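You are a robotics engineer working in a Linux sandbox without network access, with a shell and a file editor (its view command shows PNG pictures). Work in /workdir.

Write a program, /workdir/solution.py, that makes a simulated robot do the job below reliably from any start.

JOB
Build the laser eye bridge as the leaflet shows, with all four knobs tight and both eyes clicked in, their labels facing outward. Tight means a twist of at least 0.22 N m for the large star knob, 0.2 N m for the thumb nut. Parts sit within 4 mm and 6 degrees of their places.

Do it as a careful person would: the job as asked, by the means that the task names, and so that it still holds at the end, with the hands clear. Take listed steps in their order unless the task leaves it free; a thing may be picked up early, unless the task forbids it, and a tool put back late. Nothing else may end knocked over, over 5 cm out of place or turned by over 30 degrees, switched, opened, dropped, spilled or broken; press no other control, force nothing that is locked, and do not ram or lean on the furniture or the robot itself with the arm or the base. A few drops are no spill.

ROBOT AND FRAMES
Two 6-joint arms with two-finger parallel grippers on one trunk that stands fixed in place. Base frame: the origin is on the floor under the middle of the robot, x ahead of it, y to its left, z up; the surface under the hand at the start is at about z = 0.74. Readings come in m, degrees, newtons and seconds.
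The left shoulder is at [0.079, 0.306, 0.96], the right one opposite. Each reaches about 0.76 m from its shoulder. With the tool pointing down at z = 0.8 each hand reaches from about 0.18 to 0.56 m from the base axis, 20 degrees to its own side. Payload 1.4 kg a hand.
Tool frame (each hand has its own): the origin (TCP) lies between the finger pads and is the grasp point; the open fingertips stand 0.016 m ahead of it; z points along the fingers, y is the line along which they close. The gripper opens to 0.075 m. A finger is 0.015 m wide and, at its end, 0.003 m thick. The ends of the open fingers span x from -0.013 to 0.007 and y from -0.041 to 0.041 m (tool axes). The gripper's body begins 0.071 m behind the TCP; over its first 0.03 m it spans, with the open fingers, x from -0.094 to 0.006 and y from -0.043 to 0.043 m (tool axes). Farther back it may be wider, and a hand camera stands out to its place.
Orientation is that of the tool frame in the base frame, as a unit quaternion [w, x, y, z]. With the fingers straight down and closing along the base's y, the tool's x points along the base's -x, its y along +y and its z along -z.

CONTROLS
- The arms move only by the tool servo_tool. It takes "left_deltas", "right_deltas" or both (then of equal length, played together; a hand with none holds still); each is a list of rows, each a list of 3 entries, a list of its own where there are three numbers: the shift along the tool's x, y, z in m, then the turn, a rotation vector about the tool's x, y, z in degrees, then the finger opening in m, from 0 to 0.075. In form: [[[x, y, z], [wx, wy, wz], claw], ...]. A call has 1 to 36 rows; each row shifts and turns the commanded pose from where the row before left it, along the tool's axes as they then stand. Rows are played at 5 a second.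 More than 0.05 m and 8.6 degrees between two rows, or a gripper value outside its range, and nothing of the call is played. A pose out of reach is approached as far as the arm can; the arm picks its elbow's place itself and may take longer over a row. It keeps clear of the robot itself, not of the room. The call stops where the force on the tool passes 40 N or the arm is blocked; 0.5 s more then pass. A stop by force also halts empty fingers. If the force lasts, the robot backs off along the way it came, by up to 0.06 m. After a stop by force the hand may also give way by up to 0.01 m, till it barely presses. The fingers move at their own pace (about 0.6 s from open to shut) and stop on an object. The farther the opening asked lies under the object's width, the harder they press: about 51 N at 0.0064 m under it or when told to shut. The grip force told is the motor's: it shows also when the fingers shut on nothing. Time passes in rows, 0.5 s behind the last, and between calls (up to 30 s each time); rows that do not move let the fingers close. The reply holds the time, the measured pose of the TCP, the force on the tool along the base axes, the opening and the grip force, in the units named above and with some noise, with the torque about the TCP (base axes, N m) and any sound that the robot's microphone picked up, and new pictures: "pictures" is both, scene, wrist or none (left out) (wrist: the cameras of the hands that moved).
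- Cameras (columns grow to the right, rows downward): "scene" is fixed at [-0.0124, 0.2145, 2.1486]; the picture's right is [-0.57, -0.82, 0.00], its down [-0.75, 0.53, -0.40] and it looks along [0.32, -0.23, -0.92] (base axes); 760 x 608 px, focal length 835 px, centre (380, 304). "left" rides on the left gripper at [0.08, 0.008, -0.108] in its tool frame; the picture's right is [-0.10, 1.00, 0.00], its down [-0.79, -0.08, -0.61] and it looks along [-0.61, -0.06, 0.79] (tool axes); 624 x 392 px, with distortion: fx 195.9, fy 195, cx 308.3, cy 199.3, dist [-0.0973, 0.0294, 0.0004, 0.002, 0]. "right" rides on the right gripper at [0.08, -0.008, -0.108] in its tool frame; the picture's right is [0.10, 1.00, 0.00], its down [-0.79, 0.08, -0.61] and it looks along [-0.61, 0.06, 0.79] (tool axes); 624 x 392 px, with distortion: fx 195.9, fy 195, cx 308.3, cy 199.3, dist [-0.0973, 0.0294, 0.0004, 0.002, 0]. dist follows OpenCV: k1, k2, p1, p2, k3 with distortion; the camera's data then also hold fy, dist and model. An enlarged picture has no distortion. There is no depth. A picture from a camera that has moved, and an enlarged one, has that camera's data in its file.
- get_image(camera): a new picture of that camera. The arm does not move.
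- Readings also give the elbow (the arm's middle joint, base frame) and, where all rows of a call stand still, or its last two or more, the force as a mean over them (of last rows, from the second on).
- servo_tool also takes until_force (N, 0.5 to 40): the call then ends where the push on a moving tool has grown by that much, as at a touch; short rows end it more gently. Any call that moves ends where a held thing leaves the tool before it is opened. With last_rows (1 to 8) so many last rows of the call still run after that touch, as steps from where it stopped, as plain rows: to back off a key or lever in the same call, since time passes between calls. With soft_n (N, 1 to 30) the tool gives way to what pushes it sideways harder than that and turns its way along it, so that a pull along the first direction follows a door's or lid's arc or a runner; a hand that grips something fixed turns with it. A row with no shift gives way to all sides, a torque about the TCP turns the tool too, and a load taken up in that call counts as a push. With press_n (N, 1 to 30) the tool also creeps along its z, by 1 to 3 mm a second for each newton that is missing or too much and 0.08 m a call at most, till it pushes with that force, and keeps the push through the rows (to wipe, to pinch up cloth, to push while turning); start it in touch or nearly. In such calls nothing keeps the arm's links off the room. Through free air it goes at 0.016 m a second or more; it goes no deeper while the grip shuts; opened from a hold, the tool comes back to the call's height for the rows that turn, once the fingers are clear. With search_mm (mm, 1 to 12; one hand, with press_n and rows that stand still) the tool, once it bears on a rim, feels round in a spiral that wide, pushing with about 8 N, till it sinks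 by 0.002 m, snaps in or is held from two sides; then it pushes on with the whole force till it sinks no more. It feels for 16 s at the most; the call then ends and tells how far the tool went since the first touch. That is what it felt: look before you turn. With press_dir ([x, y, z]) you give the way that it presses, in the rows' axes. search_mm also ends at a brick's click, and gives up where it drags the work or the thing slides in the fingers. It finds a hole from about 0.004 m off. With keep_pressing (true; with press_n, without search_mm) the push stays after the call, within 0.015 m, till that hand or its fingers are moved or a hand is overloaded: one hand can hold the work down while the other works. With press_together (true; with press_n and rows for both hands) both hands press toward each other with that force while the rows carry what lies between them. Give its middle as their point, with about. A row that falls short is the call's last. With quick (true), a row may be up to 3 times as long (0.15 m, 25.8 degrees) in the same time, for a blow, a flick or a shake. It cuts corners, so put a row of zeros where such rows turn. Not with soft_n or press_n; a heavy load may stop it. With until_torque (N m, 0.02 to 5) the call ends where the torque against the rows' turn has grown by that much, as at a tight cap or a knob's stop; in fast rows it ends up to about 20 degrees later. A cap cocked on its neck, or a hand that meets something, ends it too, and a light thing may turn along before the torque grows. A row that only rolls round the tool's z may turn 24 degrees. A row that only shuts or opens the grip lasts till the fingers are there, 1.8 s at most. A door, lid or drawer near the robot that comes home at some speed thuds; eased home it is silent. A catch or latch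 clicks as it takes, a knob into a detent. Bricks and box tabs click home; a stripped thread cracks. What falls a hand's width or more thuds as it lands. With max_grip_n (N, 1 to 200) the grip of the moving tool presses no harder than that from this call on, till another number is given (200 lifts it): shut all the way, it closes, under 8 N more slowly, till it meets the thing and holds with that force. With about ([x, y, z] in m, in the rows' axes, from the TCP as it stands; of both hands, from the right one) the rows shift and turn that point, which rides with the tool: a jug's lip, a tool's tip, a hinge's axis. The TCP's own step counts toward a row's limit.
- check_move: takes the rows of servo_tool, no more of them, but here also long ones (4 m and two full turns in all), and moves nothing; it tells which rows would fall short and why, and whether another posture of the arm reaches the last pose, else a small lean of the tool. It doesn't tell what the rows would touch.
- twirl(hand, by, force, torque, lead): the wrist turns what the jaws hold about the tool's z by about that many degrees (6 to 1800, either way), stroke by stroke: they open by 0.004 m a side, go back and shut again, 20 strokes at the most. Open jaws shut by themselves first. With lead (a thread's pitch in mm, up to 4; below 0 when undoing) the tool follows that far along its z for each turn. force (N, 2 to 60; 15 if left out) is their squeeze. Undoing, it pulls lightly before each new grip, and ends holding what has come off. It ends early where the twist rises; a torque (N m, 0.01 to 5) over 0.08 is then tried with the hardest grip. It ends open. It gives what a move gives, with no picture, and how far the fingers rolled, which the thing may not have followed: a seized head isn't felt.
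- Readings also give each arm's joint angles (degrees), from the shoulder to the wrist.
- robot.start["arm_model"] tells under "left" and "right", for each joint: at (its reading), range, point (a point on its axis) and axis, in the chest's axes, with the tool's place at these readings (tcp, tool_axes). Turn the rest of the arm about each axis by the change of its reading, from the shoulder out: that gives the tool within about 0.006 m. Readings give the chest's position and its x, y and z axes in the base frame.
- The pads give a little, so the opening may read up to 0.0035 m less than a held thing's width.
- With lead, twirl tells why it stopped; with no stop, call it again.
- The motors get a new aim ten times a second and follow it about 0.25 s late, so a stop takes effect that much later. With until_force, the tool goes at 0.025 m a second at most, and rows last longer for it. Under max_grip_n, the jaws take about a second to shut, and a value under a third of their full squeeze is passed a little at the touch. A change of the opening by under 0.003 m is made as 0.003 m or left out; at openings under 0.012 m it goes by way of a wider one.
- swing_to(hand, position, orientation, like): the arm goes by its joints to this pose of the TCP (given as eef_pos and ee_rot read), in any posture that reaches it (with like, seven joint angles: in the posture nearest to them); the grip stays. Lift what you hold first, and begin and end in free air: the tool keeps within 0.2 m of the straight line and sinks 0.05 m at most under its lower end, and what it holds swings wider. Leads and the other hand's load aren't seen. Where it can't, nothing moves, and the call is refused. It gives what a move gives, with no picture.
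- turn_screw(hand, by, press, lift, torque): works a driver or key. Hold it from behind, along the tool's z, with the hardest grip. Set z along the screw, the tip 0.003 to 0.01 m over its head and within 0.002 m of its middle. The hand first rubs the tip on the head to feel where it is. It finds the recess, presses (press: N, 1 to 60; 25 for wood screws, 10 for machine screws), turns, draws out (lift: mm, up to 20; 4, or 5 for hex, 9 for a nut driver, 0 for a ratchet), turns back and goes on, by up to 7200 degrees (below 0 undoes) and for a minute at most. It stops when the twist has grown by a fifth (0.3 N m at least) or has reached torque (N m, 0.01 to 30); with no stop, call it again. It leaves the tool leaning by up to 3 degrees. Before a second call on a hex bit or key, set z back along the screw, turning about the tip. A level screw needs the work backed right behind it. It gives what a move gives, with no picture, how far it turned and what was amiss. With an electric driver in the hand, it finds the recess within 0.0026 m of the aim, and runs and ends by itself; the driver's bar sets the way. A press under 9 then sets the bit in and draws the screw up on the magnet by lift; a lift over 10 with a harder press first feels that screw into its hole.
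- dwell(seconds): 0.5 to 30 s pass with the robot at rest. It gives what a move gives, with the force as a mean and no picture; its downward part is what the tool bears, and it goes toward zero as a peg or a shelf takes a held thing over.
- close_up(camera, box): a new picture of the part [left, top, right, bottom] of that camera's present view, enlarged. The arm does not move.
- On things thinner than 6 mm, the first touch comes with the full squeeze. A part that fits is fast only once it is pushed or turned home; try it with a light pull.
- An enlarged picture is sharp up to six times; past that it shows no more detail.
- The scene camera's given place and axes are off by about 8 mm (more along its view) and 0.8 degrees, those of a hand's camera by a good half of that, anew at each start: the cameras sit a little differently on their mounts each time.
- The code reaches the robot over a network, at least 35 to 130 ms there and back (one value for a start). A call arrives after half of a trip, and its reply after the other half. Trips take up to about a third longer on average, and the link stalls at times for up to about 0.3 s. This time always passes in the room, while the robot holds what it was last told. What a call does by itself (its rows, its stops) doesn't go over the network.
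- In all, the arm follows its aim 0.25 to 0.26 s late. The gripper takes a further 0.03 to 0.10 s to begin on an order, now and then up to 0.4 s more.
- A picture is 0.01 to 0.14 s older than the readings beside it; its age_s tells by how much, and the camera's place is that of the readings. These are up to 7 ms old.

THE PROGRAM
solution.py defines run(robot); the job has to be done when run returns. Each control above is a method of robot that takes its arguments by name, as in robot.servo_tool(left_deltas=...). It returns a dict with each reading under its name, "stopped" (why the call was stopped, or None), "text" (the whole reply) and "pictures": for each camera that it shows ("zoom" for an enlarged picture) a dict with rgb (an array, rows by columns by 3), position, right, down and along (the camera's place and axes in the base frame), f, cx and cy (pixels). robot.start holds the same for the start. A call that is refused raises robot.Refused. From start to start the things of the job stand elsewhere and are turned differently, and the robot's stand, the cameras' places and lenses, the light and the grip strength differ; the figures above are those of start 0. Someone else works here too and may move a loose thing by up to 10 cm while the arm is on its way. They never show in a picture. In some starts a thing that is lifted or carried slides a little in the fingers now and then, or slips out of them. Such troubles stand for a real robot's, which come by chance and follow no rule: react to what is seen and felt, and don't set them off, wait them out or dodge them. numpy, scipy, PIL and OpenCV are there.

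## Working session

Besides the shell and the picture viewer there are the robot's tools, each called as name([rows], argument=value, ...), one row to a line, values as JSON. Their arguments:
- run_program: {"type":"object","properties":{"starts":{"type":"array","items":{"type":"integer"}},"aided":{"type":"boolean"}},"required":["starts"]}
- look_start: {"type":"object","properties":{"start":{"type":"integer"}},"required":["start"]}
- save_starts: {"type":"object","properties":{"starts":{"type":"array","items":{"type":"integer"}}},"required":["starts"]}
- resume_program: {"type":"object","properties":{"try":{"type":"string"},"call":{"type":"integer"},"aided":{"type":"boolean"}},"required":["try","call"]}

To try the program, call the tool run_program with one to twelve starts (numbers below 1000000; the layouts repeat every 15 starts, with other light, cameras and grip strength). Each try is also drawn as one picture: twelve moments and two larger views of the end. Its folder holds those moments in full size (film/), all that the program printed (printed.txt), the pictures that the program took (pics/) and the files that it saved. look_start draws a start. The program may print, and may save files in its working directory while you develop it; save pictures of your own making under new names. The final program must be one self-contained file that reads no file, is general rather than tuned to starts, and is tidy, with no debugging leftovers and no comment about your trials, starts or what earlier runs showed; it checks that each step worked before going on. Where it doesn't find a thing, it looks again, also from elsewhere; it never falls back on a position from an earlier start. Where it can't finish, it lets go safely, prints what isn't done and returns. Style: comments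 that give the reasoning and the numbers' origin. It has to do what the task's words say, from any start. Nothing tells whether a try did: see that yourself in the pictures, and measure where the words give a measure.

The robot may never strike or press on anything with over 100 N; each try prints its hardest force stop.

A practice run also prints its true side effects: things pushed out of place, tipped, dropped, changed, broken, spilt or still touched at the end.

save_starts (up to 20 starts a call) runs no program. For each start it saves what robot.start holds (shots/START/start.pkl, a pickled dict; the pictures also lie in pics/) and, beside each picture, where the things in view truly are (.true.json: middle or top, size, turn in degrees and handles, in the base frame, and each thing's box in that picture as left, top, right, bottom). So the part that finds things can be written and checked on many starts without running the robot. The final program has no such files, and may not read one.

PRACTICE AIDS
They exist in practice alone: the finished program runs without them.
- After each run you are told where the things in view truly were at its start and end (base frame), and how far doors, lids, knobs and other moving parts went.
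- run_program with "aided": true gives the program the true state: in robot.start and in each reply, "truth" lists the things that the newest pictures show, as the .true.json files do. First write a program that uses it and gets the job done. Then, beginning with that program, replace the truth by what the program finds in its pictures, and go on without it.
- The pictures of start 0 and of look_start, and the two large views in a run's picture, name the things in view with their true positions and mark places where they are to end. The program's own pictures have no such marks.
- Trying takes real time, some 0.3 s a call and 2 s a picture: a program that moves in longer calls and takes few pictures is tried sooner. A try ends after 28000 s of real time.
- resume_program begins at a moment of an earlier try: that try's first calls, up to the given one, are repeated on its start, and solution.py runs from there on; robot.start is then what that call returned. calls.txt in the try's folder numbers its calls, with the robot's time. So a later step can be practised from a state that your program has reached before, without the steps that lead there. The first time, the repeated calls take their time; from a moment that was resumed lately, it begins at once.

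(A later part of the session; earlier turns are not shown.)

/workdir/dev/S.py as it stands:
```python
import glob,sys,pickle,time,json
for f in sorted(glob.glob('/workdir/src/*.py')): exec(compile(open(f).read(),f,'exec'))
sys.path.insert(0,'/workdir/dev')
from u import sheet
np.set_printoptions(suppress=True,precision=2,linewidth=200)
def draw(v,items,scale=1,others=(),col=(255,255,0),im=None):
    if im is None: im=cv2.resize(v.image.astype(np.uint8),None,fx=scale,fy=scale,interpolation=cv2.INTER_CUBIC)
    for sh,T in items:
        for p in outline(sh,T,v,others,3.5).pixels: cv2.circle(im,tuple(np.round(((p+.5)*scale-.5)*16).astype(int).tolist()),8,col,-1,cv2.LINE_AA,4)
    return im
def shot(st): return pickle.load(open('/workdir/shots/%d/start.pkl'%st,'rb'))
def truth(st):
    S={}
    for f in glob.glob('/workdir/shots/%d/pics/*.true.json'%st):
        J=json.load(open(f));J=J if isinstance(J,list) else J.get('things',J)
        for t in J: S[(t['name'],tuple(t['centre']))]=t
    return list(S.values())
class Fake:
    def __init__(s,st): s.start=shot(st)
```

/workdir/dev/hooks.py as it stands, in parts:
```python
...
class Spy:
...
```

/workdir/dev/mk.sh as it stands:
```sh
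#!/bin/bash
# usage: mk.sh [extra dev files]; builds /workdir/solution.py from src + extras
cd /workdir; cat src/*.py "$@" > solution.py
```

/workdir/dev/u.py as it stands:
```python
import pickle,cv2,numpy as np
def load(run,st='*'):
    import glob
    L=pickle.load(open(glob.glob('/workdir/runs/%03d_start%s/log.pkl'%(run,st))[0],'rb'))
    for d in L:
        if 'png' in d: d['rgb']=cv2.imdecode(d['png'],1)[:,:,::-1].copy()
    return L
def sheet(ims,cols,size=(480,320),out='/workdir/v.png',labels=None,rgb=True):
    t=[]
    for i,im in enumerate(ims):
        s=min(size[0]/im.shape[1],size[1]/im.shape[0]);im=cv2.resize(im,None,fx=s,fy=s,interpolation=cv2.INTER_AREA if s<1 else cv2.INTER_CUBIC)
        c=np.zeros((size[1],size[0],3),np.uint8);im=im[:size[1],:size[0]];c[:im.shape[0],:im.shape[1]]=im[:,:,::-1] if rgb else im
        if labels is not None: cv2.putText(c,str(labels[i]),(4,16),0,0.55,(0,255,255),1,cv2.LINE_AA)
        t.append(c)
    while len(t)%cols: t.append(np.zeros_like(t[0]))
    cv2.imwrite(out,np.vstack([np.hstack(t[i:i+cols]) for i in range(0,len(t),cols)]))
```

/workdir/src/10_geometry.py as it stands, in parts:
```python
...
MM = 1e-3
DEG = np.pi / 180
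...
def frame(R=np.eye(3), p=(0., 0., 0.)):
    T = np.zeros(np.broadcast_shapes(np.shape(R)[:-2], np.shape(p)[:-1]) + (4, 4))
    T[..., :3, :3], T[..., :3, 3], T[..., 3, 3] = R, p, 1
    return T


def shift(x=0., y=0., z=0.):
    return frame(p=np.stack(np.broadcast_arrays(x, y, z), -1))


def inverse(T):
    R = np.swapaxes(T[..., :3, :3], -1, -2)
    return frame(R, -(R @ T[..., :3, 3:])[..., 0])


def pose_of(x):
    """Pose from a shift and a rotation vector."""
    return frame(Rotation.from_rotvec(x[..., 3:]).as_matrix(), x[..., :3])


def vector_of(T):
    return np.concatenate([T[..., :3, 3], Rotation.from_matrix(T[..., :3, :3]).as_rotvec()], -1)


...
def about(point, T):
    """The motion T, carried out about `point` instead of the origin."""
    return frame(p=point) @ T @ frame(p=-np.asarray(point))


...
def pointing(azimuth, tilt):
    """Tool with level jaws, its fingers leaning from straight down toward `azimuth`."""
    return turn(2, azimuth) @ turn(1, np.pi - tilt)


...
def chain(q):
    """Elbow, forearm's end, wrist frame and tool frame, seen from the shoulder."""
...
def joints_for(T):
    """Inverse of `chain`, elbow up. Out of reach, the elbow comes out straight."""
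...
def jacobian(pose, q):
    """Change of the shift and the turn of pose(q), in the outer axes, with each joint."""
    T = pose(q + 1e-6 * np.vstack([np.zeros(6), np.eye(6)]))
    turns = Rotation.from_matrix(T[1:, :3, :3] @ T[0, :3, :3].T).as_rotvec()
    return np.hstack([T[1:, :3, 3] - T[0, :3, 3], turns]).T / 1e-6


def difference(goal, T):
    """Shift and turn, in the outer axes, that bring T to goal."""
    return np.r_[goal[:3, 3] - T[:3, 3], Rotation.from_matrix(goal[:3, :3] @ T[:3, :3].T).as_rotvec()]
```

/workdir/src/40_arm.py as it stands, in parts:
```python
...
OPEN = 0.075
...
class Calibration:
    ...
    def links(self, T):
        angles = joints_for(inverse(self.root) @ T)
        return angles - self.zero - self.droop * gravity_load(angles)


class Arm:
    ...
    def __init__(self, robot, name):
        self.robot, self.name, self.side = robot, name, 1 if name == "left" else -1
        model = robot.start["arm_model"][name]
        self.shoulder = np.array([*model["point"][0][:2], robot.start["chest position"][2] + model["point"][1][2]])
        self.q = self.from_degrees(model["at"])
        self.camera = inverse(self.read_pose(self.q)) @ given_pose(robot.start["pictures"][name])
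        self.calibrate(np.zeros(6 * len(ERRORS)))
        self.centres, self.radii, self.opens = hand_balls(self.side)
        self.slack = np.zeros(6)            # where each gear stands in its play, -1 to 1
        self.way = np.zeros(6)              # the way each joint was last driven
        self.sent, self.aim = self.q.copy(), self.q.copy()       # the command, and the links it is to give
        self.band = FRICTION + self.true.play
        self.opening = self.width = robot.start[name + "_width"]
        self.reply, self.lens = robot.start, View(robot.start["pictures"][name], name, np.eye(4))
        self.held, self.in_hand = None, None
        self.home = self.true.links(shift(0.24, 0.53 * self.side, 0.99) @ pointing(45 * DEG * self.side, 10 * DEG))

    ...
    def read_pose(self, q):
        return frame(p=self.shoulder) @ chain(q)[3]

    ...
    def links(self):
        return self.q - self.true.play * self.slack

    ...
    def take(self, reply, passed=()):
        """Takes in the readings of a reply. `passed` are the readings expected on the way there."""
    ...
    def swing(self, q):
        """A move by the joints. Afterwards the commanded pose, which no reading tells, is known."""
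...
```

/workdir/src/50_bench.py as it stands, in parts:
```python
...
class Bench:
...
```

run_program(starts=[0,10])

```text
start 0: the program ran to its end; ended at 541 s after 358 calls; force stops 0; side effects: none; picture: runs/007_start0/film.png
truly, at the start (base frame, m): cross bar middle [0.665, -0.28, 0.754], turned -100.0 degrees; bridge post middle [0.63, 0.22, 0.823], turned -90.0 degrees; height spacer middle [0.45, 0.337, 0.749], turned -55.0 degrees; sensor hanger middle [0.31, -0.345, 0.769], turned -74.0 degrees; bridge post middle [0.63, 0.16, 0.823], turned -90.0 degrees; height spacer middle [0.31, 0.256, 0.749], turned -21.0 degrees; sensor hanger middle [0.319, -0.466, 0.769], turned -38.0 degrees; reflector strip middle [0.45, -0.437, 0.748], turned -104.0 degrees; large star knob middle [0.672, 0.023, 0.753], turned 63.0 degrees; thumb nut middle [0.553, 0.244, 0.753], turned -95.0 degrees; laser eye middle [0.558, -0.557, 0.748], turned -10.0 degrees; large star knob middle [0.461, 0.251, 0.753], turned 108.0 degrees; thumb nut middle [0.309, 0.096, 0.753], turned -121.0 degrees; laser eye middle [0.414, -0.272, 0.748], turned -101.0 degrees
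truly, at the end (base frame, m): cross bar middle [0.665, -0.28, 0.754], turned -100.0 degrees; bridge post middle [0.63, 0.22, 0.823], turned -90.0 degrees; height spacer middle [0.45, 0.337, 0.749], turned -55.0 degrees; sensor hanger middle [0.31, -0.345, 0.769], turned -74.0 degrees; bridge post middle [0.63, 0.16, 0.823], turned -90.0 degrees; height spacer middle [0.31, 0.256, 0.749], turned -21.0 degrees; sensor hanger middle [0.319, -0.466, 0.769], turned -38.0 degrees; reflector strip middle [0.45, -0.437, 0.748], turned -104.0 degrees; large star knob middle [0.672, 0.023, 0.753], turned 63.0 degrees; thumb nut middle [0.553, 0.244, 0.753], turned -95.0 degrees; laser eye middle [0.558, -0.557, 0.748], turned -10.0 degrees; large star knob middle [0.461, 0.251, 0.753], turned 108.0 degrees; thumb nut middle [0.309, 0.096, 0.753], turned -121.0 degrees; laser eye middle [0.414, -0.272, 0.748], turned -101.0 degrees
12  1.33  0.57 -0.38 -0.14 -0.71]]
[90 c68 141s] True
[90 c68 141s] base [492.63 -99.4  746.62] (501.1 -99.3 740.0 | -89.6 0.0 0.0)
[90 c68 141s] cross bar [ 663.11 -278.34  745.82] (663.1 -278.3 737.6 | 80.9 -0.1 -0.2)
[90 c68 141s] hanger [ 301.14 -348.53  756.81] (318.2 -343.5 736.9 | -73.6 -0.0 0.2)
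[90 c68 141s] hanger [ 313.14 -472.36  757.71] (324.0 -458.3 737.8 | -37.5 -0.1 0.1)
[90 c68 141s] laser eye [ 556.22 -553.9   750.41] (560.5 -529.3 750.3 | 170.1 0.1 -89.8)
[90 c68 141s] laser eye [ 410.15 -271.08  750.42] (434.7 -275.8 750.5 | 79.0 -0.0 -90.1)
[90 c68 141s] leaflet [837.98 -13.77 848.32] (728.8 -7.5 737.8 | -93.3 -0.0 0.8)
[90 c68 141s] post [625.89 161.65 809.23] (626.1 161.7 741.5 | 90.4 -0.1 -0.2)
[90 c68 141s] post [625.43 221.65 809.3 ] (625.6 221.7 741.5 | 90.4 -0.1 -0.2)
[90 c68 141s] rack [625.82 191.71 751.48] (625.9 191.7 735.5 | 90.4 -0.1 -0.2)
[90 c68 141s] reflector strip [ 449.01 -436.83  746.73] (449.0 -436.8 739.2 | 76.9 -0.0 -0.1)
[90 c68 141s] spacer [442.26 337.01 749.17] (442.3 337.0 740.2 | 1.1 -0.1 0.1)
[90 c68 141s] spacer [302.55 254.91 749.21] (302.6 254.9 740.2 | 0.1 -0.1 0.1)
[90 c68 141s] star knob [666.74  25.62 757.67] (666.7 25.6 740.7 | 33.0 -0.0 -0.0)
[90 c68 141s] star knob [453.65 251.09 757.36] (453.6 251.1 740.4 | 18.7 -0.0 0.0)
[90 c68 141s] thumb nut [545.4  244.88 755.78] (545.4 244.9 740.7 | -4.0 0.0 -0.0)
[90 c68 141s] thumb nut [303.34  95.72 755.95] (303.3 95.7 740.9 | 30.1 0.1 0.1)
[90 c69 141s] [-51, -42, 142, 75, -43, -62] 3 left hand would fall short: row 3 (row 3: the arm would meet the robot's body; short by 0.009 m and 4.0 degrees; no clear posture reaches the last pose from here; it does with the tool turned by [-5.0, 14.0, 4.0] degrees about the base axes)
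[90 c70 141s] [-20, -45, 150, 70, 0, 0] 3 left hand would fall short: row 3 (row 3: the arm would meet the robot's body; short by 0.084 m and 19.0 degrees; no clear posture reaches the last pose from here)
[90 c71 141s] [0, -20, 150, 50, 0, 0] 3 left hand would fall short: row 3 (row 3: the arm would meet the robot's body; short by 0.074 m and 13.0 degrees; no clear posture reaches the last pose from here)
[90 c72 141s] [0, -40, 160, 60, 0, 90] 6 left hand would fall short: row 5, 6 (row 5: the arm would meet the robot's body; short by 0.009 m and 5.0 degrees; no clear posture reaches the last pose from here)
[90 c73 141s] [-90, 10, 100, 70, 0, 0] 6 every row is in reach
[90 c74 141s] [-90, -10, 110, 70, 0, 0] 6 every row is in reach

start 10: the program crashed; ended at 4 s after 6 calls; force stops 0; side effects: none; picture: runs/007_start10/film.png
truly, at the start (base frame, m): cross bar middle [0.698, -0.297, 0.754], turned -106.0 degrees; bridge post middle [0.63, 0.42, 0.823], turned -90.0 degrees; height spacer middle [0.545, 0.503, 0.749], turned -38.0 degrees; sensor hanger middle [0.416, 0.013, 0.769], turned 172.0 degrees; bridge post middle [0.63, 0.36, 0.823], turned -90.0 degrees; height spacer middle [0.597, 0.114, 0.749], turned 66.0 degrees; sensor hanger middle [0.477, -0.179, 0.769], turned -65.0 degrees; reflector strip middle [0.559, -0.338, 0.748], turned 56.0 degrees; large star knob middle [0.474, 0.361, 0.753], turned -66.0 degrees; thumb nut middle [0.357, 0.172, 0.753], turned -75.0 degrees; laser eye middle [0.38, -0.106, 0.748], turned -136.0 degrees; large star knob middle [0.66, 0.498, 0.753], turned 24.0 degrees; thumb nut middle [0.595, 0.215, 0.753], turned -179.0 degrees; laser eye middle [0.227, -0.124, 0.748], turned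 -179.0 degrees
truly, at the end (base frame, m): cross bar middle [0.698, -0.297, 0.754], turned -106.0 degrees; bridge post middle [0.63, 0.42, 0.823], turned -90.0 degrees; height spacer middle [0.545, 0.503, 0.749], turned -38.0 degrees; sensor hanger middle [0.416, 0.013, 0.769], turned 172.0 degrees; bridge post middle [0.63, 0.36, 0.823], turned -90.0 degrees; height spacer middle [0.597, 0.114, 0.749], turned 66.0 degrees; sensor hanger middle [0.477, -0.179, 0.769], turned -65.0 degrees; reflector strip middle [0.559, -0.338, 0.748], turned 56.0 degrees; large star knob middle [0.474, 0.361, 0.753], turned -66.0 degrees; thumb nut middle [0.357, 0.172, 0.753], turned -75.0 degrees; laser eye middle [0.38, -0.106, 0.748], turned -136.0 degrees; large star knob middle [0.66, 0.498, 0.753], turned 24.0 degrees; thumb nut middle [0.595, 0.215, 0.753], turned -179.0 degrees; laser eye middle [0.227, -0.124, 0.748], turned -179.0 degrees
Traceback (most recent call last):
  File "solution.py", line 1510, in run
    s.find([BASE]);c=Calibrator(b);c.run();m=c.solve()
    ~~~~~~^^^^^^^^
  File "solution.py", line 1225, in find
    for camera in self.viewpoints(near):
                  ~~~~~~~~~~~~~~~^^^^^^
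  File "solution.py", line 1218, in viewpoints
    bench.go(arm, links)
    ~~~~~~~~^^^^^^^^^^^^
  File "solution.py", line 1177, in go
    stopped = arm.follow(arm.paced(self.route(arm, goal, arm.width), pace))
  File "solution.py", line 1495, in <lambda>
    h=lambda *a,**k:g(f,*a,**k)
                    ~^^^^^^^^^^
  File "solution.py", line 1503, in _
    a0=self.aim;r=f(self,path,*a,**k);path=np.reshape(path,(-1,6));DATA['f'].append(dict(h=self.name,a0=a0,path=path,q=self.q,sent=self.sent))
                  ~^^^^^^^^^^^^^^^^^^
  File "solution.py", line 929, in follow
    reply = self.robot.servo_tool(**{self.name + "_deltas": rows[first:first + 36]}, **options)
  File "solution.py", line 1486, in g
    Dev.calls+=1;r=f(**k);Dev.simt=r.get('time_s',Dev.simt)
                   ~^^^^^
Refused: 0.0751 is not a number from 0 to 0.075
```

```bash
cd /workdir/dev; cat > t4.py <<'E'
from S import *
D=pickle.load(open('../runs/007_start0/data.pkl','rb'))
for h in('left','right'):
    N=[n for n in D['n'] if n['h']==h];q0=N[0]['q']
    print(h,q0/DEG)
    for n in N[::1]: print(' '.join('%5.2f'%v for v in (n['q']-q0)/DEG),'|',' '.join('%5.2f'%v for v in (n['sent']-n['q'])/DEG),'|',n['F'],n['M']) if h=='left' else None
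    if h=='right':
        for n in N[::3]: print(' '.join('%5.2f'%v for v in (n['q']-q0)/DEG),'|',' '.join('%5.2f'%v for v in (n['sent']-n['q'])/DEG))
F=D['f'];lead=np.array([(f['sent']-f['q'])*np.sign(f['path'][-1]-f['path'][-2]) for f in F if len(f['path'])>2])/DEG
err=np.array([(f['q']-f['path'][-1])*np.sign(f['path'][-1]-f['path'][-2]) for f in F if len(f['path'])>2])/DEG
print('lead',np.percentile(lead,[10,25,50,75,90],axis=0));print('err',np.percentile(err,[10,25,50,75,90],axis=0))
E
python3 t4.py; head -8 ../runs/007_start10/printed.txt
```

```text
left [-26.31  26.68  78.2   47.42   0.16  -1.18]
 0.00  0.00  0.00  0.00  0.00  0.00 |  0.19 -1.02  0.58 -0.43  0.27 -0.22 | [4.8, -2.6, 0.9] [0.07, 0.03, 0.02]
 0.00  0.00  0.00  0.00  0.00  0.00 |  0.26 -0.92  0.48 -0.33  0.37 -0.12 | [4.0, -2.3, 1.1] [0.05, 0.0, -0.01]
 0.19  0.03  0.12 -0.18  0.04 -0.01 |  0.15 -0.85  0.26 -0.05  0.43 -0.01 | [3.5, -2.4, 1.1] [0.08, 0.03, -0.01]
 0.31 -0.01  0.19  0.06  0.46  0.05 |  0.09 -0.72  0.10 -0.18  0.11  0.03 | [0.4, 0.8, -0.8] [0.05, -0.04, -0.01]
 0.42 -0.01  0.21  0.00  0.53  0.05 |  0.05 -0.61 -0.03 -0.03  0.14  0.13 | [0.7, -0.3, 0.5] [0.03, 0.03, 0.03]
 0.42 -0.01  0.21  0.00  0.53  0.05 |  0.12 -0.51 -0.13  0.07  0.24  0.23 | [0.2, -0.6, -0.1] [0.01, -0.02, 0.02]
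 0.49 -0.00  0.22  0.00  0.64  0.49 |  0.12 -0.42 -0.24  0.17  0.23 -0.11 | [-0.9, 0.1, -2.2] [0.03, -0.05, 0.08]
 0.49 -0.00  0.22  0.00  0.64  0.49 |  0.19 -0.32 -0.34  0.27  0.33 -0.01 | [-2.1, -0.1, -0.9] [0.03, 0.0, 0.05]
 0.56 -0.01  0.19 -0.00  0.66  0.51 |  0.19 -0.22 -0.41  0.38  0.42  0.07 | [-0.4, -0.4, -0.8] [0.02, -0.01, 0.06]
 0.82  0.04 -0.57  0.79  1.05  0.53 | -0.00 -0.17  0.25 -0.31  0.12  0.15 | [-4.0, 0.7, -1.2] [0.02, -0.02, 0.03]
 0.82  0.04 -0.57  0.79  1.05  0.53 |  0.07 -0.07  0.15 -0.21  0.22  0.25 | [-4.3, 1.8, -1.0] [0.02, -0.02, 0.1]
 0.90  0.05 -0.60  0.77  1.03  0.58 |  0.06  0.02  0.08 -0.10  0.34  0.30 | [-2.9, 1.7, -0.9] [0.01, -0.02, 0.05]
 0.91  0.05 -0.59  0.78  1.03  0.59 | -0.02 -0.07  0.18 -0.20  0.24  0.19 | [-2.9, 0.9, -0.8] [0.02, -0.02, 0.03]
 0.87  0.04 -0.59  0.78  1.04  0.57 | -0.05 -0.17  0.27 -0.31  0.14  0.11 | [-2.6, 0.7, -1.8] [0.01, -0.03, 0.01]
 0.87  0.04 -0.59  0.78  1.04  0.57 | -0.12 -0.27  0.37 -0.41  0.04  0.01 | [-2.9, 1.1, -1.1] [0.01, -0.01, 0.03]
 0.82  0.05 -0.42  0.25  1.02  0.49 | -0.14 -0.37  0.30  0.02 -0.05 -0.01 | [1.9, -2.0, 1.0] [0.0, 0.02, 0.04]
 0.75  0.03 -0.42  0.26  0.95  0.48 | -0.14 -0.46  0.40 -0.08 -0.08 -0.10 | [1.0, -0.8, 0.2] [0.02, 0.0, 0.02]
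 0.75  0.03 -0.42  0.26  0.95  0.48 | -0.21 -0.56  0.50 -0.18 -0.18 -0.20 | [0.4, -0.7, 1.0] [-0.01, -0.01, -0.01]
 0.71  0.02 -0.42  0.26  0.95  0.46 | -0.23 -0.65  0.60 -0.29 -0.28 -0.28 | [-0.5, 0.0, -0.6] [0.03, -0.04, -0.03]
 0.71  0.02 -0.42  0.26  0.95  0.46 | -0.30 -0.75  0.70 -0.39 -0.38 -0.38 | [0.2, -0.5, -0.6] [-0.01, 0.0, -0.01]
 0.62 -0.00 -0.29  0.02  0.84  0.16 | -0.29 -0.82  0.68 -0.24 -0.37 -0.17 | [4.7, -2.1, 1.7] [-0.01, 0.0, -0.04]
 0.55 -0.03  0.14 -0.20  0.63  0.15 | -0.28 -0.89  0.34 -0.13 -0.26 -0.27 | [4.7, -2.1, 1.4] [0.0, 0.05, 0.01]
 0.55 -0.03  0.14 -0.20  0.63  0.15 | -0.35 -0.99  0.44 -0.23 -0.36 -0.37 | [4.3, -0.9, 1.3] [0.01, 0.1, -0.02]
 0.44 -0.05  0.09 -0.21  0.62  0.15 | -0.31 -1.08  0.59 -0.32 -0.45 -0.47 | [3.7, -1.4, 1.1] [0.02, 0.02, -0.01]
 0.44 -0.05  0.09 -0.21  0.62  0.15 | -0.38 -1.18  0.69 -0.42 -0.55 -0.57 | [3.8, -1.2, 0.2] [0.02, 0.01, -0.06]
 0.15 -0.37  0.41 -0.43  0.16 -0.30 | -0.17 -0.96  0.47 -0.30 -0.18 -0.22 | [5.0, -1.7, 1.1] [-0.02, 0.03, -0.04]
 0.15 -0.37  0.41 -0.43  0.16 -0.30 | -0.24 -1.06  0.57 -0.40 -0.28 -0.32 | [4.8, -1.9, 1.0] [-0.01, 0.04, -0.01]
 0.03 -0.36  0.40 -0.39  0.12 -0.35 | -0.18 -1.17  0.68 -0.53 -0.35 -0.37 | [4.0, -1.4, 0.9] [-0.02, 0.04, -0.04]
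 0.00 -0.37  0.40 -0.39  0.12 -0.42 | -0.23 -1.26  0.78 -0.64 -0.44 -0.40 | [3.6, -1.3, 0.9] [-0.01, 0.03, -0.02]
-0.11 -0.66  0.69 -0.63 -0.24 -0.59 | -0.19 -1.07  0.59 -0.49 -0.19 -0.32 | [5.0, -2.1, 1.2] [-0.01, 0.0, -0.05]
-0.11 -0.66  0.69 -0.63 -0.24 -0.59 | -0.26 -1.17  0.69 -0.59 -0.29 -0.42 | [4.5, -2.3, 2.0] [0.0, 0.02, -0.07]
-0.30 -0.67  0.69 -0.65 -0.38 -0.71 | -0.14 -1.26  0.79 -0.68 -0.25 -0.41 | [4.5, -1.7, -0.2] [-0.05, 0.06, -0.05]
-0.30 -0.67  0.69 -0.65 -0.38 -0.71 | -0.21 -1.36  0.89 -0.78 -0.35 -0.51 | [4.8, -1.4, 0.8] [-0.01, 0.01, -0.09]
-0.46 -1.20  1.26 -1.11 -0.77 -1.11 | -0.12 -0.92  0.42 -0.42 -0.06 -0.21 | [7.1, -3.5, 1.4] [0.04, 0.06, -0.01]
-0.46 -1.19  1.27 -1.12 -0.77 -1.11 | -0.19 -1.04  0.51 -0.51 -0.16 -0.31 | [4.2, -2.4, 1.7] [0.0, 0.07, -0.04]
-0.53 -1.19  1.27 -1.11 -0.79 -1.14 | -0.18 -1.13  0.61 -0.61 -0.24 -0.38 | [2.5, -1.5, -0.6] [0.01, 0.06, -0.01]
-0.51 -1.18  1.26 -1.13 -0.79 -1.13 | -0.13 -1.05  0.52 -0.50 -0.14 -0.29 | [3.6, -1.4, 0.9] [0.0, 0.07, -0.06]
-0.49 -1.25  1.36 -1.15 -0.77 -1.13 | -0.09 -0.88  0.32 -0.38 -0.06 -0.19 | [4.0, -2.5, 1.2] [-0.03, 0.03, -0.04]
-0.42 -1.25  1.40 -1.20 -0.78 -1.10 | -0.08 -0.77  0.19 -0.22  0.05 -0.12 | [3.3, -1.7, -0.8] [0.02, 0.03, 0.01]
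-0.40 -1.31  1.67 -1.41 -0.76 -1.14 | -0.04 -0.62 -0.19  0.08  0.13  0.02 | [4.8, -1.6, 0.9] [0.03, 0.06, -0.02]
-0.40 -1.31  1.68 -1.40 -0.76 -1.14 |  0.03 -0.51 -0.30  0.17  0.23  0.12 | [3.6, -2.4, 1.3] [0.05, 0.06, -0.01]
-0.36 -1.32  1.63 -1.20 -0.76 -1.12 |  0.06 -0.41 -0.35  0.08  0.34  0.20 | [-1.2, -0.1, -1.4] [0.02, -0.01, 0.03]
-0.36 -1.32  1.63 -1.20 -0.76 -1.12 |  0.13 -0.31 -0.45  0.18  0.44  0.30 | [-0.9, -0.1, -1.6] [-0.01, -0.01, 0.03]
-0.31 -1.33  1.49 -1.18 -0.65 -0.74 |  0.15 -0.20 -0.41  0.25  0.42  0.02 | [-0.4, -0.6, -0.5] [0.0, 0.03, 0.0]
-0.27 -1.31  1.49 -1.19 -0.65 -0.72 |  0.19 -0.11 -0.51  0.36  0.52  0.10 | [-1.7, 0.5, -0.6] [-0.02, 0.01, 0.08]
-0.27 -1.31  1.49 -1.19 -0.65 -0.72 |  0.26 -0.01 -0.61  0.46  0.62  0.20 | [-2.3, 0.4, -1.3] [-0.05, -0.02, 0.05]
-0.16 -1.27  1.07 -0.74 -0.34 -0.71 |  0.21  0.05 -0.29  0.11  0.41  0.29 | [-2.6, 1.1, -1.6] [0.02, -0.04, 0.02]
-0.16 -1.27  1.07 -0.74 -0.34 -0.71 |  0.28  0.15 -0.39  0.21  0.51  0.39 | [-4.3, 1.1, -1.0] [0.02, -0.06, 0.01]
 0.17 -1.29  1.07 -0.73  0.35 -0.30 |  0.02  0.26 -0.49  0.31 -0.08  0.09 | [-3.1, 0.9, -1.7] [0.0, -0.03, 0.07]
 0.17 -1.29  1.07 -0.73  0.35 -0.30 |  0.09  0.36 -0.59  0.41  0.02  0.19 | [-4.4, 0.6, -1.6] [0.0, -0.03, 0.04]
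 0.23 -1.30  1.10 -0.79  0.34 -0.28 |  0.10  0.47 -0.72  0.56  0.13  0.26 | [-2.7, 1.5, -2.1] [-0.01, -0.02, 0.02]
 0.23 -1.30  1.10 -0.79  0.34 -0.28 |  0.17  0.57 -0.82  0.66  0.23  0.36 | [-3.2, 0.8, -1.1] [0.03, 0.0, 0.05]
 0.24 -1.06  0.48 -0.23  0.34  0.06 |  0.23  0.44 -0.29  0.21  0.33  0.12 | [-3.8, 1.6, -2.0] [0.04, -0.03, 0.03]
 0.28 -1.00  0.47 -0.24  0.36  0.07 |  0.26  0.48 -0.39  0.31  0.41  0.21 | [-3.5, 1.7, -0.7] [0.03, -0.02, 0.07]
 0.49 -0.77  0.19 -0.10  0.67  0.07 |  0.12  0.34 -0.21  0.27  0.20  0.32 | [-3.7, 1.5, -1.1] [0.01, -0.04, 0.05]
 0.54 -0.76  0.20 -0.10  0.69  0.08 |  0.14  0.44 -0.32  0.37  0.29  0.40 | [-2.3, 0.1, -0.8] [0.01, -0.04, 0.02]
 0.54 -0.76  0.20 -0.10  0.69  0.08 |  0.21  0.54 -0.42  0.47  0.39  0.50 | [-3.2, -0.5, 0.0] [0.0, -0.03, 0.01]
 0.82 -0.53 -0.11  0.11  1.14  0.49 |  0.00  0.40 -0.21  0.37  0.03  0.20 | [0.4, -0.8, 0.2] [0.02, 0.01, 0.02]
 0.82 -0.51 -0.10  0.10  1.14  0.49 |  0.00  0.38 -0.22  0.38  0.03  0.20 | [-2.9, 1.3, -0.7] [-0.02, -0.04, 0.01]
 0.82 -0.51 -0.10  0.10  1.14  0.49 |  0.00  0.38 -0.22  0.38  0.03  0.20 | [-2.9, 0.6, -0.6] [0.01, -0.02, 0.05]
right [26.2  30.75 72.69 53.91  2.93  0.82]
 0.00  0.00  0.00  0.00  0.00  0.00 | -0.20  0.72 -0.50  0.03 -0.19 -0.20
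 0.01 -0.00 -0.01 -0.02 -0.08 -0.02 |  0.00  1.02 -0.79  0.34  0.19  0.12
 0.18  0.37 -0.25  0.20  0.25  0.30 |  0.04  0.94 -0.86  0.43  0.16  0.10
 0.34  0.72 -0.49  0.39  0.56  0.57 |  0.09  0.90 -0.91  0.54  0.14  0.12
 0.48  0.85 -0.70  0.47  0.66  0.69 |  0.02  0.87 -0.80  0.56  0.15  0.11
 0.40  0.93 -0.94  0.65  0.69  0.69 | -0.11  0.49 -0.27  0.08 -0.18 -0.20
 0.24  0.87 -0.89  0.59  0.32  0.35 | -0.16  0.24 -0.01 -0.17 -0.12 -0.15
 0.18  0.90 -0.92  0.60  0.33  0.26 | -0.31 -0.08  0.32 -0.47 -0.42 -0.36
 0.11  0.85 -0.52  0.06  0.18 -0.10 | -0.45 -0.33  0.22 -0.23 -0.57 -0.30
-0.21  0.41  0.64 -0.48 -0.27 -0.48 | -0.34 -0.19 -0.64  0.01 -0.42 -0.23
-0.40  0.38  0.64 -0.51 -0.52 -0.54 | -0.36 -0.46 -0.35 -0.27 -0.47 -0.47
-0.56  0.38  0.62 -0.71 -0.72 -0.82 | -0.41 -0.77 -0.02 -0.36 -0.58 -0.48
-0.78 -0.24  1.31 -1.42 -1.07 -1.22 | -0.26 -0.25 -0.62  0.25 -0.33 -0.18
-0.78 -0.24  1.31 -1.42 -1.07 -1.22 | -0.05  0.05 -0.92  0.55 -0.03  0.12
-0.57 -0.20  0.58 -0.58 -0.93 -0.87 | -0.05  0.32 -0.48  0.00  0.14  0.07
-0.55 -0.22  0.61 -0.62 -0.93 -0.86 |  0.14  0.64 -0.81  0.35  0.44  0.36
-0.39 -0.05  0.13 -0.06 -0.69 -0.43 |  0.19  0.77 -0.63  0.09  0.50  0.23
-0.26  0.25 -0.18  0.11 -0.54 -0.04 |  0.27  0.77 -0.62  0.22  0.65  0.14
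 0.21  0.43 -0.34  0.34  0.28  0.31 |  0.01  0.89 -0.76  0.29  0.13  0.09
 0.33  0.63 -0.46  0.41  0.44  0.30 |  0.10  0.98 -0.95  0.52  0.27  0.39
lead [[ 0.11  0.36 -0.    0.05  0.14  0.09]
 [ 0.18  0.48  0.18  0.2   0.24  0.18]
 [ 0.24  0.66  0.37  0.34  0.35  0.31]
 [ 0.3   0.79  0.64  0.52  0.51  0.44]
 [ 0.35  0.94  0.88  0.67  0.63  0.53]]
err [[-0.11 -0.33 -0.47 -0.47 -0.24 -0.31]
 [-0.06 -0.13 -0.25 -0.24 -0.14 -0.18]
 [ 0.03  0.06 -0.   -0.03  0.01 -0.02]
 [ 0.25  0.23  0.25  0.18  0.19  0.16]
 [ 0.36  0.43  0.47  0.41  0.31  0.31]]
Traceback (most recent call last):
  File "solution.py", line 1510, in run
    s.find([BASE]);c=Calibrator(b);c.run();m=c.solve()
    ~~~~~~^^^^^^^^
```

```bash
cd /workdir; python3 - <<'E'
p='src/40_arm.py';s=open(p).read()
s=s.replace("""        self.opening = self.width = robot.start[name + "_width"]
""","""        self.width = robot.start[name + "_width"]
        self.opening = min(self.width, OPEN)
""")
open(p,'w').write(s)
E
cat > dev/r3.py <<'E'
def run(robot):
    b=Bench(Spy(robot));a=b.arms[0];N=[]
    a.swing(a.true.links(shift(.47,.3,.95)@pointing(0,25*DEG)))
    C=a.read_pose(a.sent)
    def mv(d,tag):
        nonlocal C
        new=frame(p=d[:3])@about(C[:3,3],pose_of(np.r_[0,0,0,d[3:]]))@C;s=vector_of(inverse(C)@new);C=new
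        r=robot.servo_tool(left_deltas=[[s[:3].tolist(),(s[3:]/DEG).tolist(),.075]]);a.take(r)
        N.append(dict(tag=tag,C=C,q=a.q,sent=joints_for(inverse(frame(p=a.shoulder))@C),T=a.read_pose(a.q),F=r['left_contact_force'],M=r['left_moment']))
    for k,tag in enumerate(('x','y','z','rx','ry','rz')):
        e=np.eye(6)[k]*(MM if k<3 else DEG/3)
        for i in range(5): mv(-3*e,'pre')
        for i in range(5): mv(2*e,'pre')
        for i in range(25): mv(.2*e,tag)
    pickle.dump(N,open('data.pkl','wb'))
E
dev/mk.sh dev/hooks.py dev/r3.py
```

```text
(no output)
```

run_program(starts=[0])

```text
start 0: the program ran to its end; ended at 160 s after 211 calls; force stops 0; side effects: none; picture: runs/008_start0/film.png
truly, at the start (base frame, m): cross bar middle [0.665, -0.28, 0.754], turned -100.0 degrees; bridge post middle [0.63, 0.22, 0.823], turned -90.0 degrees; height spacer middle [0.45, 0.337, 0.749], turned -55.0 degrees; sensor hanger middle [0.31, -0.345, 0.769], turned -74.0 degrees; bridge post middle [0.63, 0.16, 0.823], turned -90.0 degrees; height spacer middle [0.31, 0.256, 0.749], turned -21.0 degrees; sensor hanger middle [0.319, -0.466, 0.769], turned -38.0 degrees; reflector strip middle [0.45, -0.437, 0.748], turned -104.0 degrees; large star knob middle [0.672, 0.023, 0.753], turned 63.0 degrees; thumb nut middle [0.553, 0.244, 0.753], turned -95.0 degrees; laser eye middle [0.558, -0.557, 0.748], turned -10.0 degrees; large star knob middle [0.461, 0.251, 0.753], turned 108.0 degrees; thumb nut middle [0.309, 0.096, 0.753], turned -121.0 degrees; laser eye middle [0.414, -0.272, 0.748], turned -101.0 degrees
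truly, at the end (base frame, m): cross bar middle [0.665, -0.28, 0.754], turned -100.0 degrees; bridge post middle [0.63, 0.22, 0.823], turned -90.0 degrees; height spacer middle [0.45, 0.337, 0.749], turned -55.0 degrees; sensor hanger middle [0.31, -0.345, 0.769], turned -74.0 degrees; bridge post middle [0.63, 0.16, 0.823], turned -90.0 degrees; height spacer middle [0.31, 0.256, 0.749], turned -21.0 degrees; sensor hanger middle [0.319, -0.466, 0.769], turned -38.0 degrees; reflector strip middle [0.45, -0.437, 0.748], turned -104.0 degrees; large star knob middle [0.672, 0.023, 0.753], turned 63.0 degrees; thumb nut middle [0.553, 0.244, 0.753], turned -95.0 degrees; laser eye middle [0.558, -0.557, 0.748], turned -10.0 degrees; large star knob middle [0.461, 0.251, 0.753], turned 108.0 degrees; thumb nut middle [0.309, 0.096, 0.753], turned -121.0 degrees; laser eye middle [0.414, -0.272, 0.748], turned -101.0 degrees
```

```bash
cd /workdir/dev; cat > t5.py <<'E'
from S import *
N=pickle.load(open('../runs/008_start0/data.pkl','rb'))
for i in range(1,len(N)):
    n=N[i];p=N[i-1];dq=(n['q']-p['q'])/DEG
    if n['tag']!='pre' and np.abs(dq).max()>.03: print(n['tag'],i%35-9,' '.join('%5.2f'%v for v in dq),'|',' '.join('%5.2f'%v for v in (n['sent']-n['q'])/DEG),'|',' '.join('%5.2f'%v for v in difference(n['T'],p['T'])/([MM]*3+[DEG]*3)))
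E
python3 t5.py
```

```text
x 1  0.08  0.02 -0.00 -0.01  0.02  0.04 | -0.08  0.60 -0.59  0.18  0.07 -0.26 |  0.07  0.56 -0.08 -0.00 -0.00  0.04
x 3 -0.04  0.32 -0.45  0.02 -0.02 -0.01 | -0.04  0.37 -0.25  0.18  0.09 -0.25 |  1.95 -0.24  0.33  0.01 -0.11 -0.02
x 8 -0.04  0.11  0.01  0.01 -0.00 -0.03 |  0.01  0.48 -0.54  0.23  0.09 -0.22 | -0.10 -0.32 -0.80 -0.01  0.13 -0.01
x 11  0.09  0.09 -0.17  0.00  0.02  0.05 | -0.09  0.52 -0.54  0.27  0.07 -0.26 |  0.76  0.64  0.33  0.00 -0.08  0.04
x 13 -0.06  0.02 -0.10  0.02 -0.02 -0.03 | -0.03  0.59 -0.56  0.28  0.10 -0.23 |  0.37 -0.39  0.38  0.01 -0.06 -0.02
x 15  0.06  0.29 -0.39  0.05  0.02  0.03 | -0.09  0.39 -0.28  0.26  0.07 -0.26 |  1.57  0.39  0.16 -0.01 -0.06  0.02
x 19  0.10  0.17 -0.08  0.04  0.01 -0.01 | -0.19  0.40 -0.43  0.27  0.06 -0.26 |  0.17  0.70 -0.74 -0.01  0.13  0.11
x 20 -0.10  0.02 -0.00 -0.01 -0.01  0.01 | -0.09  0.42 -0.48  0.30  0.07 -0.26 |  0.07 -0.70 -0.08  0.01 -0.00 -0.11
x 23 -0.00  0.18 -0.25  0.02  0.00 -0.00 | -0.09  0.38 -0.40  0.31  0.07 -0.26 |  1.01  0.00  0.13 -0.00 -0.05 -0.00
x 24 -0.03  0.10 -0.21  0.02 -0.03 -0.07 | -0.06  0.32 -0.25  0.30  0.10 -0.20 |  0.86 -0.18  0.45 -0.00 -0.09  0.04
y 4  0.14  0.03 -0.03 -0.04  0.07  0.11 |  0.16  0.23 -0.21  0.28  0.23  0.33 |  0.31  0.86  0.01 -0.02 -0.04  0.01
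y 9  0.12 -0.01 -0.03 -0.00  0.01  0.10 |  0.19  0.25 -0.17  0.27  0.28  0.36 |  0.16  0.88  0.26  0.03 -0.05  0.02
y 13  0.07  0.04 -0.09  0.08  0.02  0.08 |  0.24  0.22 -0.07  0.19  0.31  0.39 |  0.08  0.53  0.15  0.02  0.03 -0.01
y 14 -0.00 -0.01  0.03 -0.05 -0.00  0.00 |  0.27  0.23 -0.11  0.24  0.33  0.42 |  0.06 -0.00 -0.03 -0.00 -0.03 -0.00
y 15  0.06  0.00 -0.04  0.05 -0.02  0.09 |  0.24  0.23 -0.07  0.18  0.36  0.35 | -0.05  0.55  0.12  0.05  0.02 -0.01
y 17  0.09 -0.02 -0.01  0.01  0.05  0.04 |  0.21  0.24 -0.06  0.18  0.33  0.37 |  0.00  0.51  0.17 -0.03 -0.02  0.03
y 20  0.06 -0.00  0.00 -0.00  0.02  0.08 |  0.24  0.24 -0.06  0.18  0.35  0.37 |  0.00  0.44  0.00  0.01  0.00 -0.02
y 21  0.03 -0.01  0.05  0.03 -0.01  0.01 |  0.24  0.25 -0.11  0.15  0.37  0.39 | -0.31  0.26 -0.18  0.01  0.06  0.02
y 24  0.21 -0.01  0.01  0.01  0.12  0.19 |  0.12  0.25 -0.12  0.15  0.29  0.28 | -0.08  1.29 -0.00 -0.03  0.01 -0.01
z 3 -0.04  0.01 -0.04  0.16 -0.02 -0.01 |  0.17  0.17 -0.30  0.31  0.31  0.20 | -0.47 -0.24  0.00  0.01  0.13 -0.02
z 6  0.02  0.02 -0.37  0.21  0.02  0.00 |  0.15  0.13 -0.05  0.22  0.29  0.20 |  0.82  0.07  1.62 -0.02 -0.13  0.01
z 9  0.01 -0.04 -0.01  0.20 -0.00  0.00 |  0.17  0.16 -0.15  0.15  0.31  0.20 | -0.77  0.09  0.08  0.00  0.16  0.01
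z 15 -0.04  0.00 -0.39  0.22  0.01 -0.02 |  0.20  0.12  0.01  0.20  0.31  0.22 |  0.90 -0.35  1.88 -0.02 -0.17 -0.03
z 17 -0.00 -0.01 -0.01  0.11  0.00 -0.00 |  0.20  0.12 -0.06  0.18  0.31  0.22 | -0.41  0.00 -0.03  0.00  0.10 -0.00
z 18  0.04  0.01  0.00 -0.01  0.02  0.01 |  0.16  0.10 -0.11  0.23  0.29  0.21 | -0.00  0.24 -0.09 -0.01  0.01  0.02
z 21  0.01  0.02 -0.01  0.19 -0.00  0.00 |  0.18  0.08 -0.21  0.17  0.31  0.21 | -0.74  0.09 -0.29  0.00  0.20  0.01
z 22 -0.02 -0.00 -0.09  0.00  0.00 -0.01 |  0.20  0.08 -0.16  0.21  0.31  0.22 |  0.42 -0.17  0.51 -0.01 -0.09 -0.01
z 25  0.05 -0.02 -0.01  0.11  0.02  0.02 |  0.15  0.08 -0.27  0.23  0.29  0.20 | -0.40  0.33  0.07 -0.01  0.08  0.03
rx 1 -0.22 -0.01 -0.00  0.00 -0.50  0.01 | -0.08  0.06  0.24 -0.15 -0.04  0.16 |  0.00 -0.09 -0.00  0.46  0.00 -0.01
rx 8 -0.21  0.01  0.00 -0.00 -0.50  0.01 | -0.08  0.05  0.23 -0.14 -0.05  0.16 |  0.00 -0.00 -0.09  0.46  0.01  0.00
rx 15 -0.10  0.01 -0.01 -0.01 -0.50  0.00 | -0.21  0.05  0.25 -0.14 -0.06  0.16 |  0.08  0.70 -0.00  0.45 -0.01  0.11
rx 21 -0.12  0.01  0.00 -0.00 -0.26  0.18 | -0.26  0.04  0.24 -0.13 -0.23 -0.01 | -0.00  0.02 -0.09  0.32  0.01 -0.18
rx 23 -0.12 -0.00  0.00 -0.03 -0.03 -0.04 | -0.20  0.04  0.24 -0.10 -0.35  0.03 |  0.12 -0.83  0.04  0.01 -0.03 -0.07
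ry 5  0.05  0.24 -0.49  0.48  0.02 -0.03 | -0.14  0.38 -0.23  0.32 -0.03  0.04 |  0.26  0.27  0.54 -0.03  0.23  0.07
ry 7 -0.05 -0.01  0.01  0.09 -0.03 -0.07 | -0.09  0.50 -0.42  0.44 -0.00  0.12 | -0.37 -0.36 -0.08 -0.01  0.08  0.03
ry 9  0.12  0.19 -0.41  0.51  0.05  0.14 | -0.21  0.42 -0.19  0.13 -0.06 -0.02 | -0.22  0.82  0.37  0.02  0.29 -0.03
ry 10 -0.07 -0.00  0.00  0.00 -0.05 -0.06 | -0.14  0.48 -0.28  0.23 -0.00  0.04 |  0.00 -0.36 -0.00  0.02  0.00  0.01
ry 14 -0.02  0.48 -0.60  0.40  0.03 -0.03 | -0.12  0.23 -0.05  0.24 -0.04  0.07 |  1.03 -0.26 -0.40 -0.04  0.28 -0.01
ry 15  0.00  0.00 -0.00  0.00  0.01  0.06 | -0.13  0.29 -0.15  0.34 -0.04  0.01 | -0.00  0.03 -0.00  0.02  0.00 -0.06
ry 18 -0.04  0.21 -0.38  0.51 -0.04 -0.11 | -0.11  0.27 -0.04  0.12  0.00  0.11 | -0.38 -0.24  0.11 -0.01  0.34  0.08
ry 22  0.06  0.32 -0.53  0.49  0.06  0.11 | -0.16  0.18  0.12  0.03 -0.06 -0.00 |  0.33  0.30  0.17 -0.01  0.29 -0.07
rz 1 -0.02 -0.00  0.00  0.00  0.01  0.10 | -0.04  0.06  0.30 -0.52 -0.29 -0.35 |  0.00 -0.09 -0.00  0.03 -0.00 -0.11
rz 8  0.03  0.01 -0.01  0.02 -0.12 -0.72 | -0.10  0.04  0.32 -0.55 -0.38 -0.08 | -0.04  0.00 -0.04 -0.19  0.03  0.74
rz 18 -0.02 -0.01  0.01 -0.02 -0.22 -0.69 | -0.14  0.05  0.31 -0.53 -0.46 -0.05 |  0.04  0.01  0.04 -0.09 -0.02  0.70
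rz 19  0.00  0.00 -0.00  0.00  0.01  0.06 | -0.15  0.05  0.31 -0.53 -0.50 -0.17 | -0.00  0.03 -0.00  0.02 -0.00 -0.06
rz 25 -0.02 -0.06  0.05 -0.26 -0.28 -0.05 | -0.17  0.12  0.26 -0.28 -0.40 -0.52 |  0.82  0.66  0.41  0.24 -0.26  0.14
```

```bash
cd /workdir/dev; cat > t5.py <<'E'
from S import *
N=pickle.load(open('../runs/008_start0/data.pkl','rb'))
K=np.array([80,80,80,10,10,10.])
for tag,j in(('x',2),('x',1),('z',2),('z',3),('y',0),('rx',4),('ry',3),('ry',2),('rz',5)):
    R=[n for n in N if n['tag']==tag];o=[]
    for n in R:
        J=jacobian(lambda q:chain(q)[3],n['q']);tau=-J.T@np.r_[n['F'],n['M']];o.append((tau[j]/K[j]/DEG,(n['sent']-n['q'])[j]/DEG,(n['q']-R[0]['q'])[j]/DEG))
    print(tag,j+1)
    for r in np.array(o).T: print('  ',' '.join('%5.2f'%v for v in r))
E
python3 t5.py
```

```text
x 3
   -1.17 -0.81 -1.41 -0.98 -1.04 -0.92 -0.80 -1.00 -1.18 -0.85 -0.90 -1.27 -1.16 -1.16 -0.96 -1.16 -0.77 -0.80 -1.26 -0.96 -1.03 -1.11 -0.94 -0.95 -1.30
   -0.59 -0.65 -0.25 -0.31 -0.36 -0.42 -0.48 -0.54 -0.60 -0.66 -0.54 -0.60 -0.56 -0.61 -0.28 -0.33 -0.39 -0.45 -0.43 -0.48 -0.54 -0.59 -0.40 -0.25 -0.30
    0.00  0.00 -0.45 -0.45 -0.45 -0.45 -0.45 -0.44 -0.44 -0.44 -0.62 -0.62 -0.71 -0.71 -1.11 -1.11 -1.11 -1.11 -1.19 -1.19 -1.19 -1.19 -1.44 -1.65 -1.65
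x 2
   -0.49 -0.30 -0.57 -0.53 -0.43 -0.23 -0.21 -0.38 -0.60 -0.04 -0.41 -0.47 -0.45 -0.48 -0.29 -0.45 -0.19 -0.18 -0.51 -0.43 -0.42 -0.45 -0.36 -0.38 -0.58
    0.60  0.65  0.37  0.41  0.46  0.50  0.55  0.48  0.53  0.57  0.52  0.57  0.59  0.63  0.39  0.43  0.48  0.52  0.40  0.42  0.47  0.51  0.38  0.32  0.36
    0.00  0.00  0.32  0.32  0.32  0.32  0.32  0.43  0.43  0.43  0.52  0.52  0.54  0.54  0.83  0.83  0.83  0.83  0.99  1.01  1.01  1.01  1.19  1.29  1.29
z 3
   -0.99 -1.21 -0.59 -0.88 -0.79 -1.03 -1.01 -0.36 -0.92 -0.82 -0.79 -0.83 -0.53 -0.76 -0.94 -1.14 -0.96 -0.84 -0.46 -0.14 -0.56 -0.97 -0.58 -1.11 -0.88
   -0.26 -0.30 -0.30 -0.34 -0.37 -0.05 -0.08 -0.12 -0.15 -0.19 -0.23 -0.27 -0.31 -0.35  0.01 -0.03 -0.06 -0.11 -0.14 -0.18 -0.21 -0.16 -0.20 -0.24 -0.27
    0.00  0.00 -0.04 -0.04 -0.04 -0.41 -0.41 -0.42 -0.43 -0.42 -0.42 -0.42 -0.42 -0.42 -0.81 -0.81 -0.82 -0.82 -0.82 -0.82 -0.83 -0.92 -0.92 -0.92 -0.94
z 4
   -5.24 -5.83 -3.17 -4.35 -4.60 -5.49 -5.10 -1.83 -4.29 -3.49 -4.37 -3.57 -3.39 -3.52 -4.95 -5.38 -5.01 -4.49 -2.54 -0.99 -4.14 -4.97 -3.29 -5.44 -4.33
    0.38  0.42  0.31  0.35  0.39  0.22  0.27  0.31  0.15  0.20  0.24  0.29  0.33  0.38  0.20  0.25  0.18  0.23  0.27  0.31  0.17  0.21  0.25  0.30  0.23
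    0.00  0.00  0.16  0.16  0.16  0.38  0.38  0.38  0.58  0.58  0.58  0.58  0.58  0.58  0.80  0.80  0.91  0.90  0.91  0.91  1.10  1.10  1.10  1.10  1.21
y 1
    0.09  0.49  0.37  0.11  0.03  0.37  0.33 -0.01  0.20  0.32 -0.17  0.21  0.39  0.60  0.09  0.11  0.22  0.16  0.47  0.06  0.10 -0.06  0.10  0.08  0.05
    0.21  0.24  0.27  0.16  0.19  0.22  0.25  0.28  0.19  0.22  0.25  0.28  0.24  0.27  0.24  0.27  0.21  0.24  0.27  0.24  0.24  0.27  0.30  0.12  0.15
    0.00  0.00  0.00  0.14  0.14  0.14  0.14  0.14  0.26  0.26  0.26  0.26  0.33  0.33  0.39  0.39  0.48  0.48  0.48  0.54  0.57  0.57  0.57  0.78  0.78
rx 5
    0.74 -0.35  0.41  0.81 -1.16  0.64  0.47  0.36 -0.39  0.06  0.75  0.35  0.29  0.82  1.10  0.15  0.04  0.53  0.32  0.80 -0.42  0.16  0.63  0.54  1.19
   -0.04 -0.12 -0.19 -0.26 -0.33 -0.41 -0.48 -0.05 -0.12 -0.20 -0.27 -0.34 -0.41 -0.48 -0.06 -0.13 -0.21 -0.28 -0.35 -0.42 -0.23 -0.31 -0.35 -0.42 -0.50
    0.00  0.00  0.00  0.00  0.00  0.00  0.00 -0.50 -0.50 -0.50 -0.50 -0.50 -0.51 -0.51 -1.01 -1.01 -1.01 -1.01 -1.01 -1.01 -1.27 -1.27 -1.30 -1.30 -1.30
ry 4
   -5.58 -5.82 -4.86 -4.42 -5.25 -6.61 -6.52 -5.68 -4.32 -5.25 -5.15 -5.21 -5.94 -5.60 -4.06 -1.79 -2.44 -6.76 -5.11 -4.80 -5.53 -5.87 -5.12 -5.15 -6.36
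    0.40  0.50  0.60  0.70  0.32  0.42  0.44  0.54  0.13  0.23  0.33  0.43  0.53  0.24  0.34  0.43  0.53  0.12  0.23  0.33  0.43  0.03  0.14  0.24  0.34
    0.00  0.00  0.00  0.00  0.48  0.48  0.57  0.57  1.08  1.08  1.08  1.08  1.08  1.48  1.48  1.48  1.48  1.99  1.99  1.99  1.99  2.49  2.49  2.49  2.49
ry 3
   -1.15 -1.01 -0.83 -0.75 -0.93 -1.27 -1.19 -1.13 -0.64 -0.89 -0.93 -0.94 -1.09 -1.13 -0.72 -0.41 -0.43 -1.45 -0.90 -0.99 -1.12 -1.06 -0.90 -0.96 -1.17
   -0.35 -0.44 -0.54 -0.63 -0.23 -0.32 -0.42 -0.51 -0.19 -0.28 -0.37 -0.47 -0.56 -0.05 -0.15 -0.23 -0.33 -0.04 -0.13 -0.22 -0.32  0.12  0.02 -0.07 -0.16
    0.00  0.00  0.00  0.00 -0.49 -0.49 -0.49 -0.49 -0.90 -0.90 -0.90 -0.90 -0.90 -1.50 -1.50 -1.51 -1.51 -1.89 -1.89 -1.89 -1.89 -2.42 -2.42 -2.42 -2.42
rz 6
   -0.04 -0.22  0.02 -0.45 -0.06 -0.39 -0.60 -0.38 -0.35 -0.40 -0.09 -0.22 -0.28 -0.36 -0.20 -0.05 -0.78 -0.18 -0.11 -0.20 -0.03 -0.16 -0.37 -0.38 -0.18
   -0.35 -0.41 -0.48 -0.54 -0.61 -0.67 -0.74 -0.08 -0.14 -0.21 -0.28 -0.34 -0.41 -0.47 -0.54 -0.60 -0.67 -0.05 -0.17 -0.24 -0.30 -0.37 -0.43 -0.50 -0.52
    0.00  0.00  0.00  0.00  0.00  0.00  0.00 -0.72 -0.72 -0.72 -0.72 -0.72 -0.72 -0.72 -0.72 -0.72 -0.72 -1.41 -1.35 -1.35 -1.35 -1.35 -1.35 -1.35 -1.39
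```

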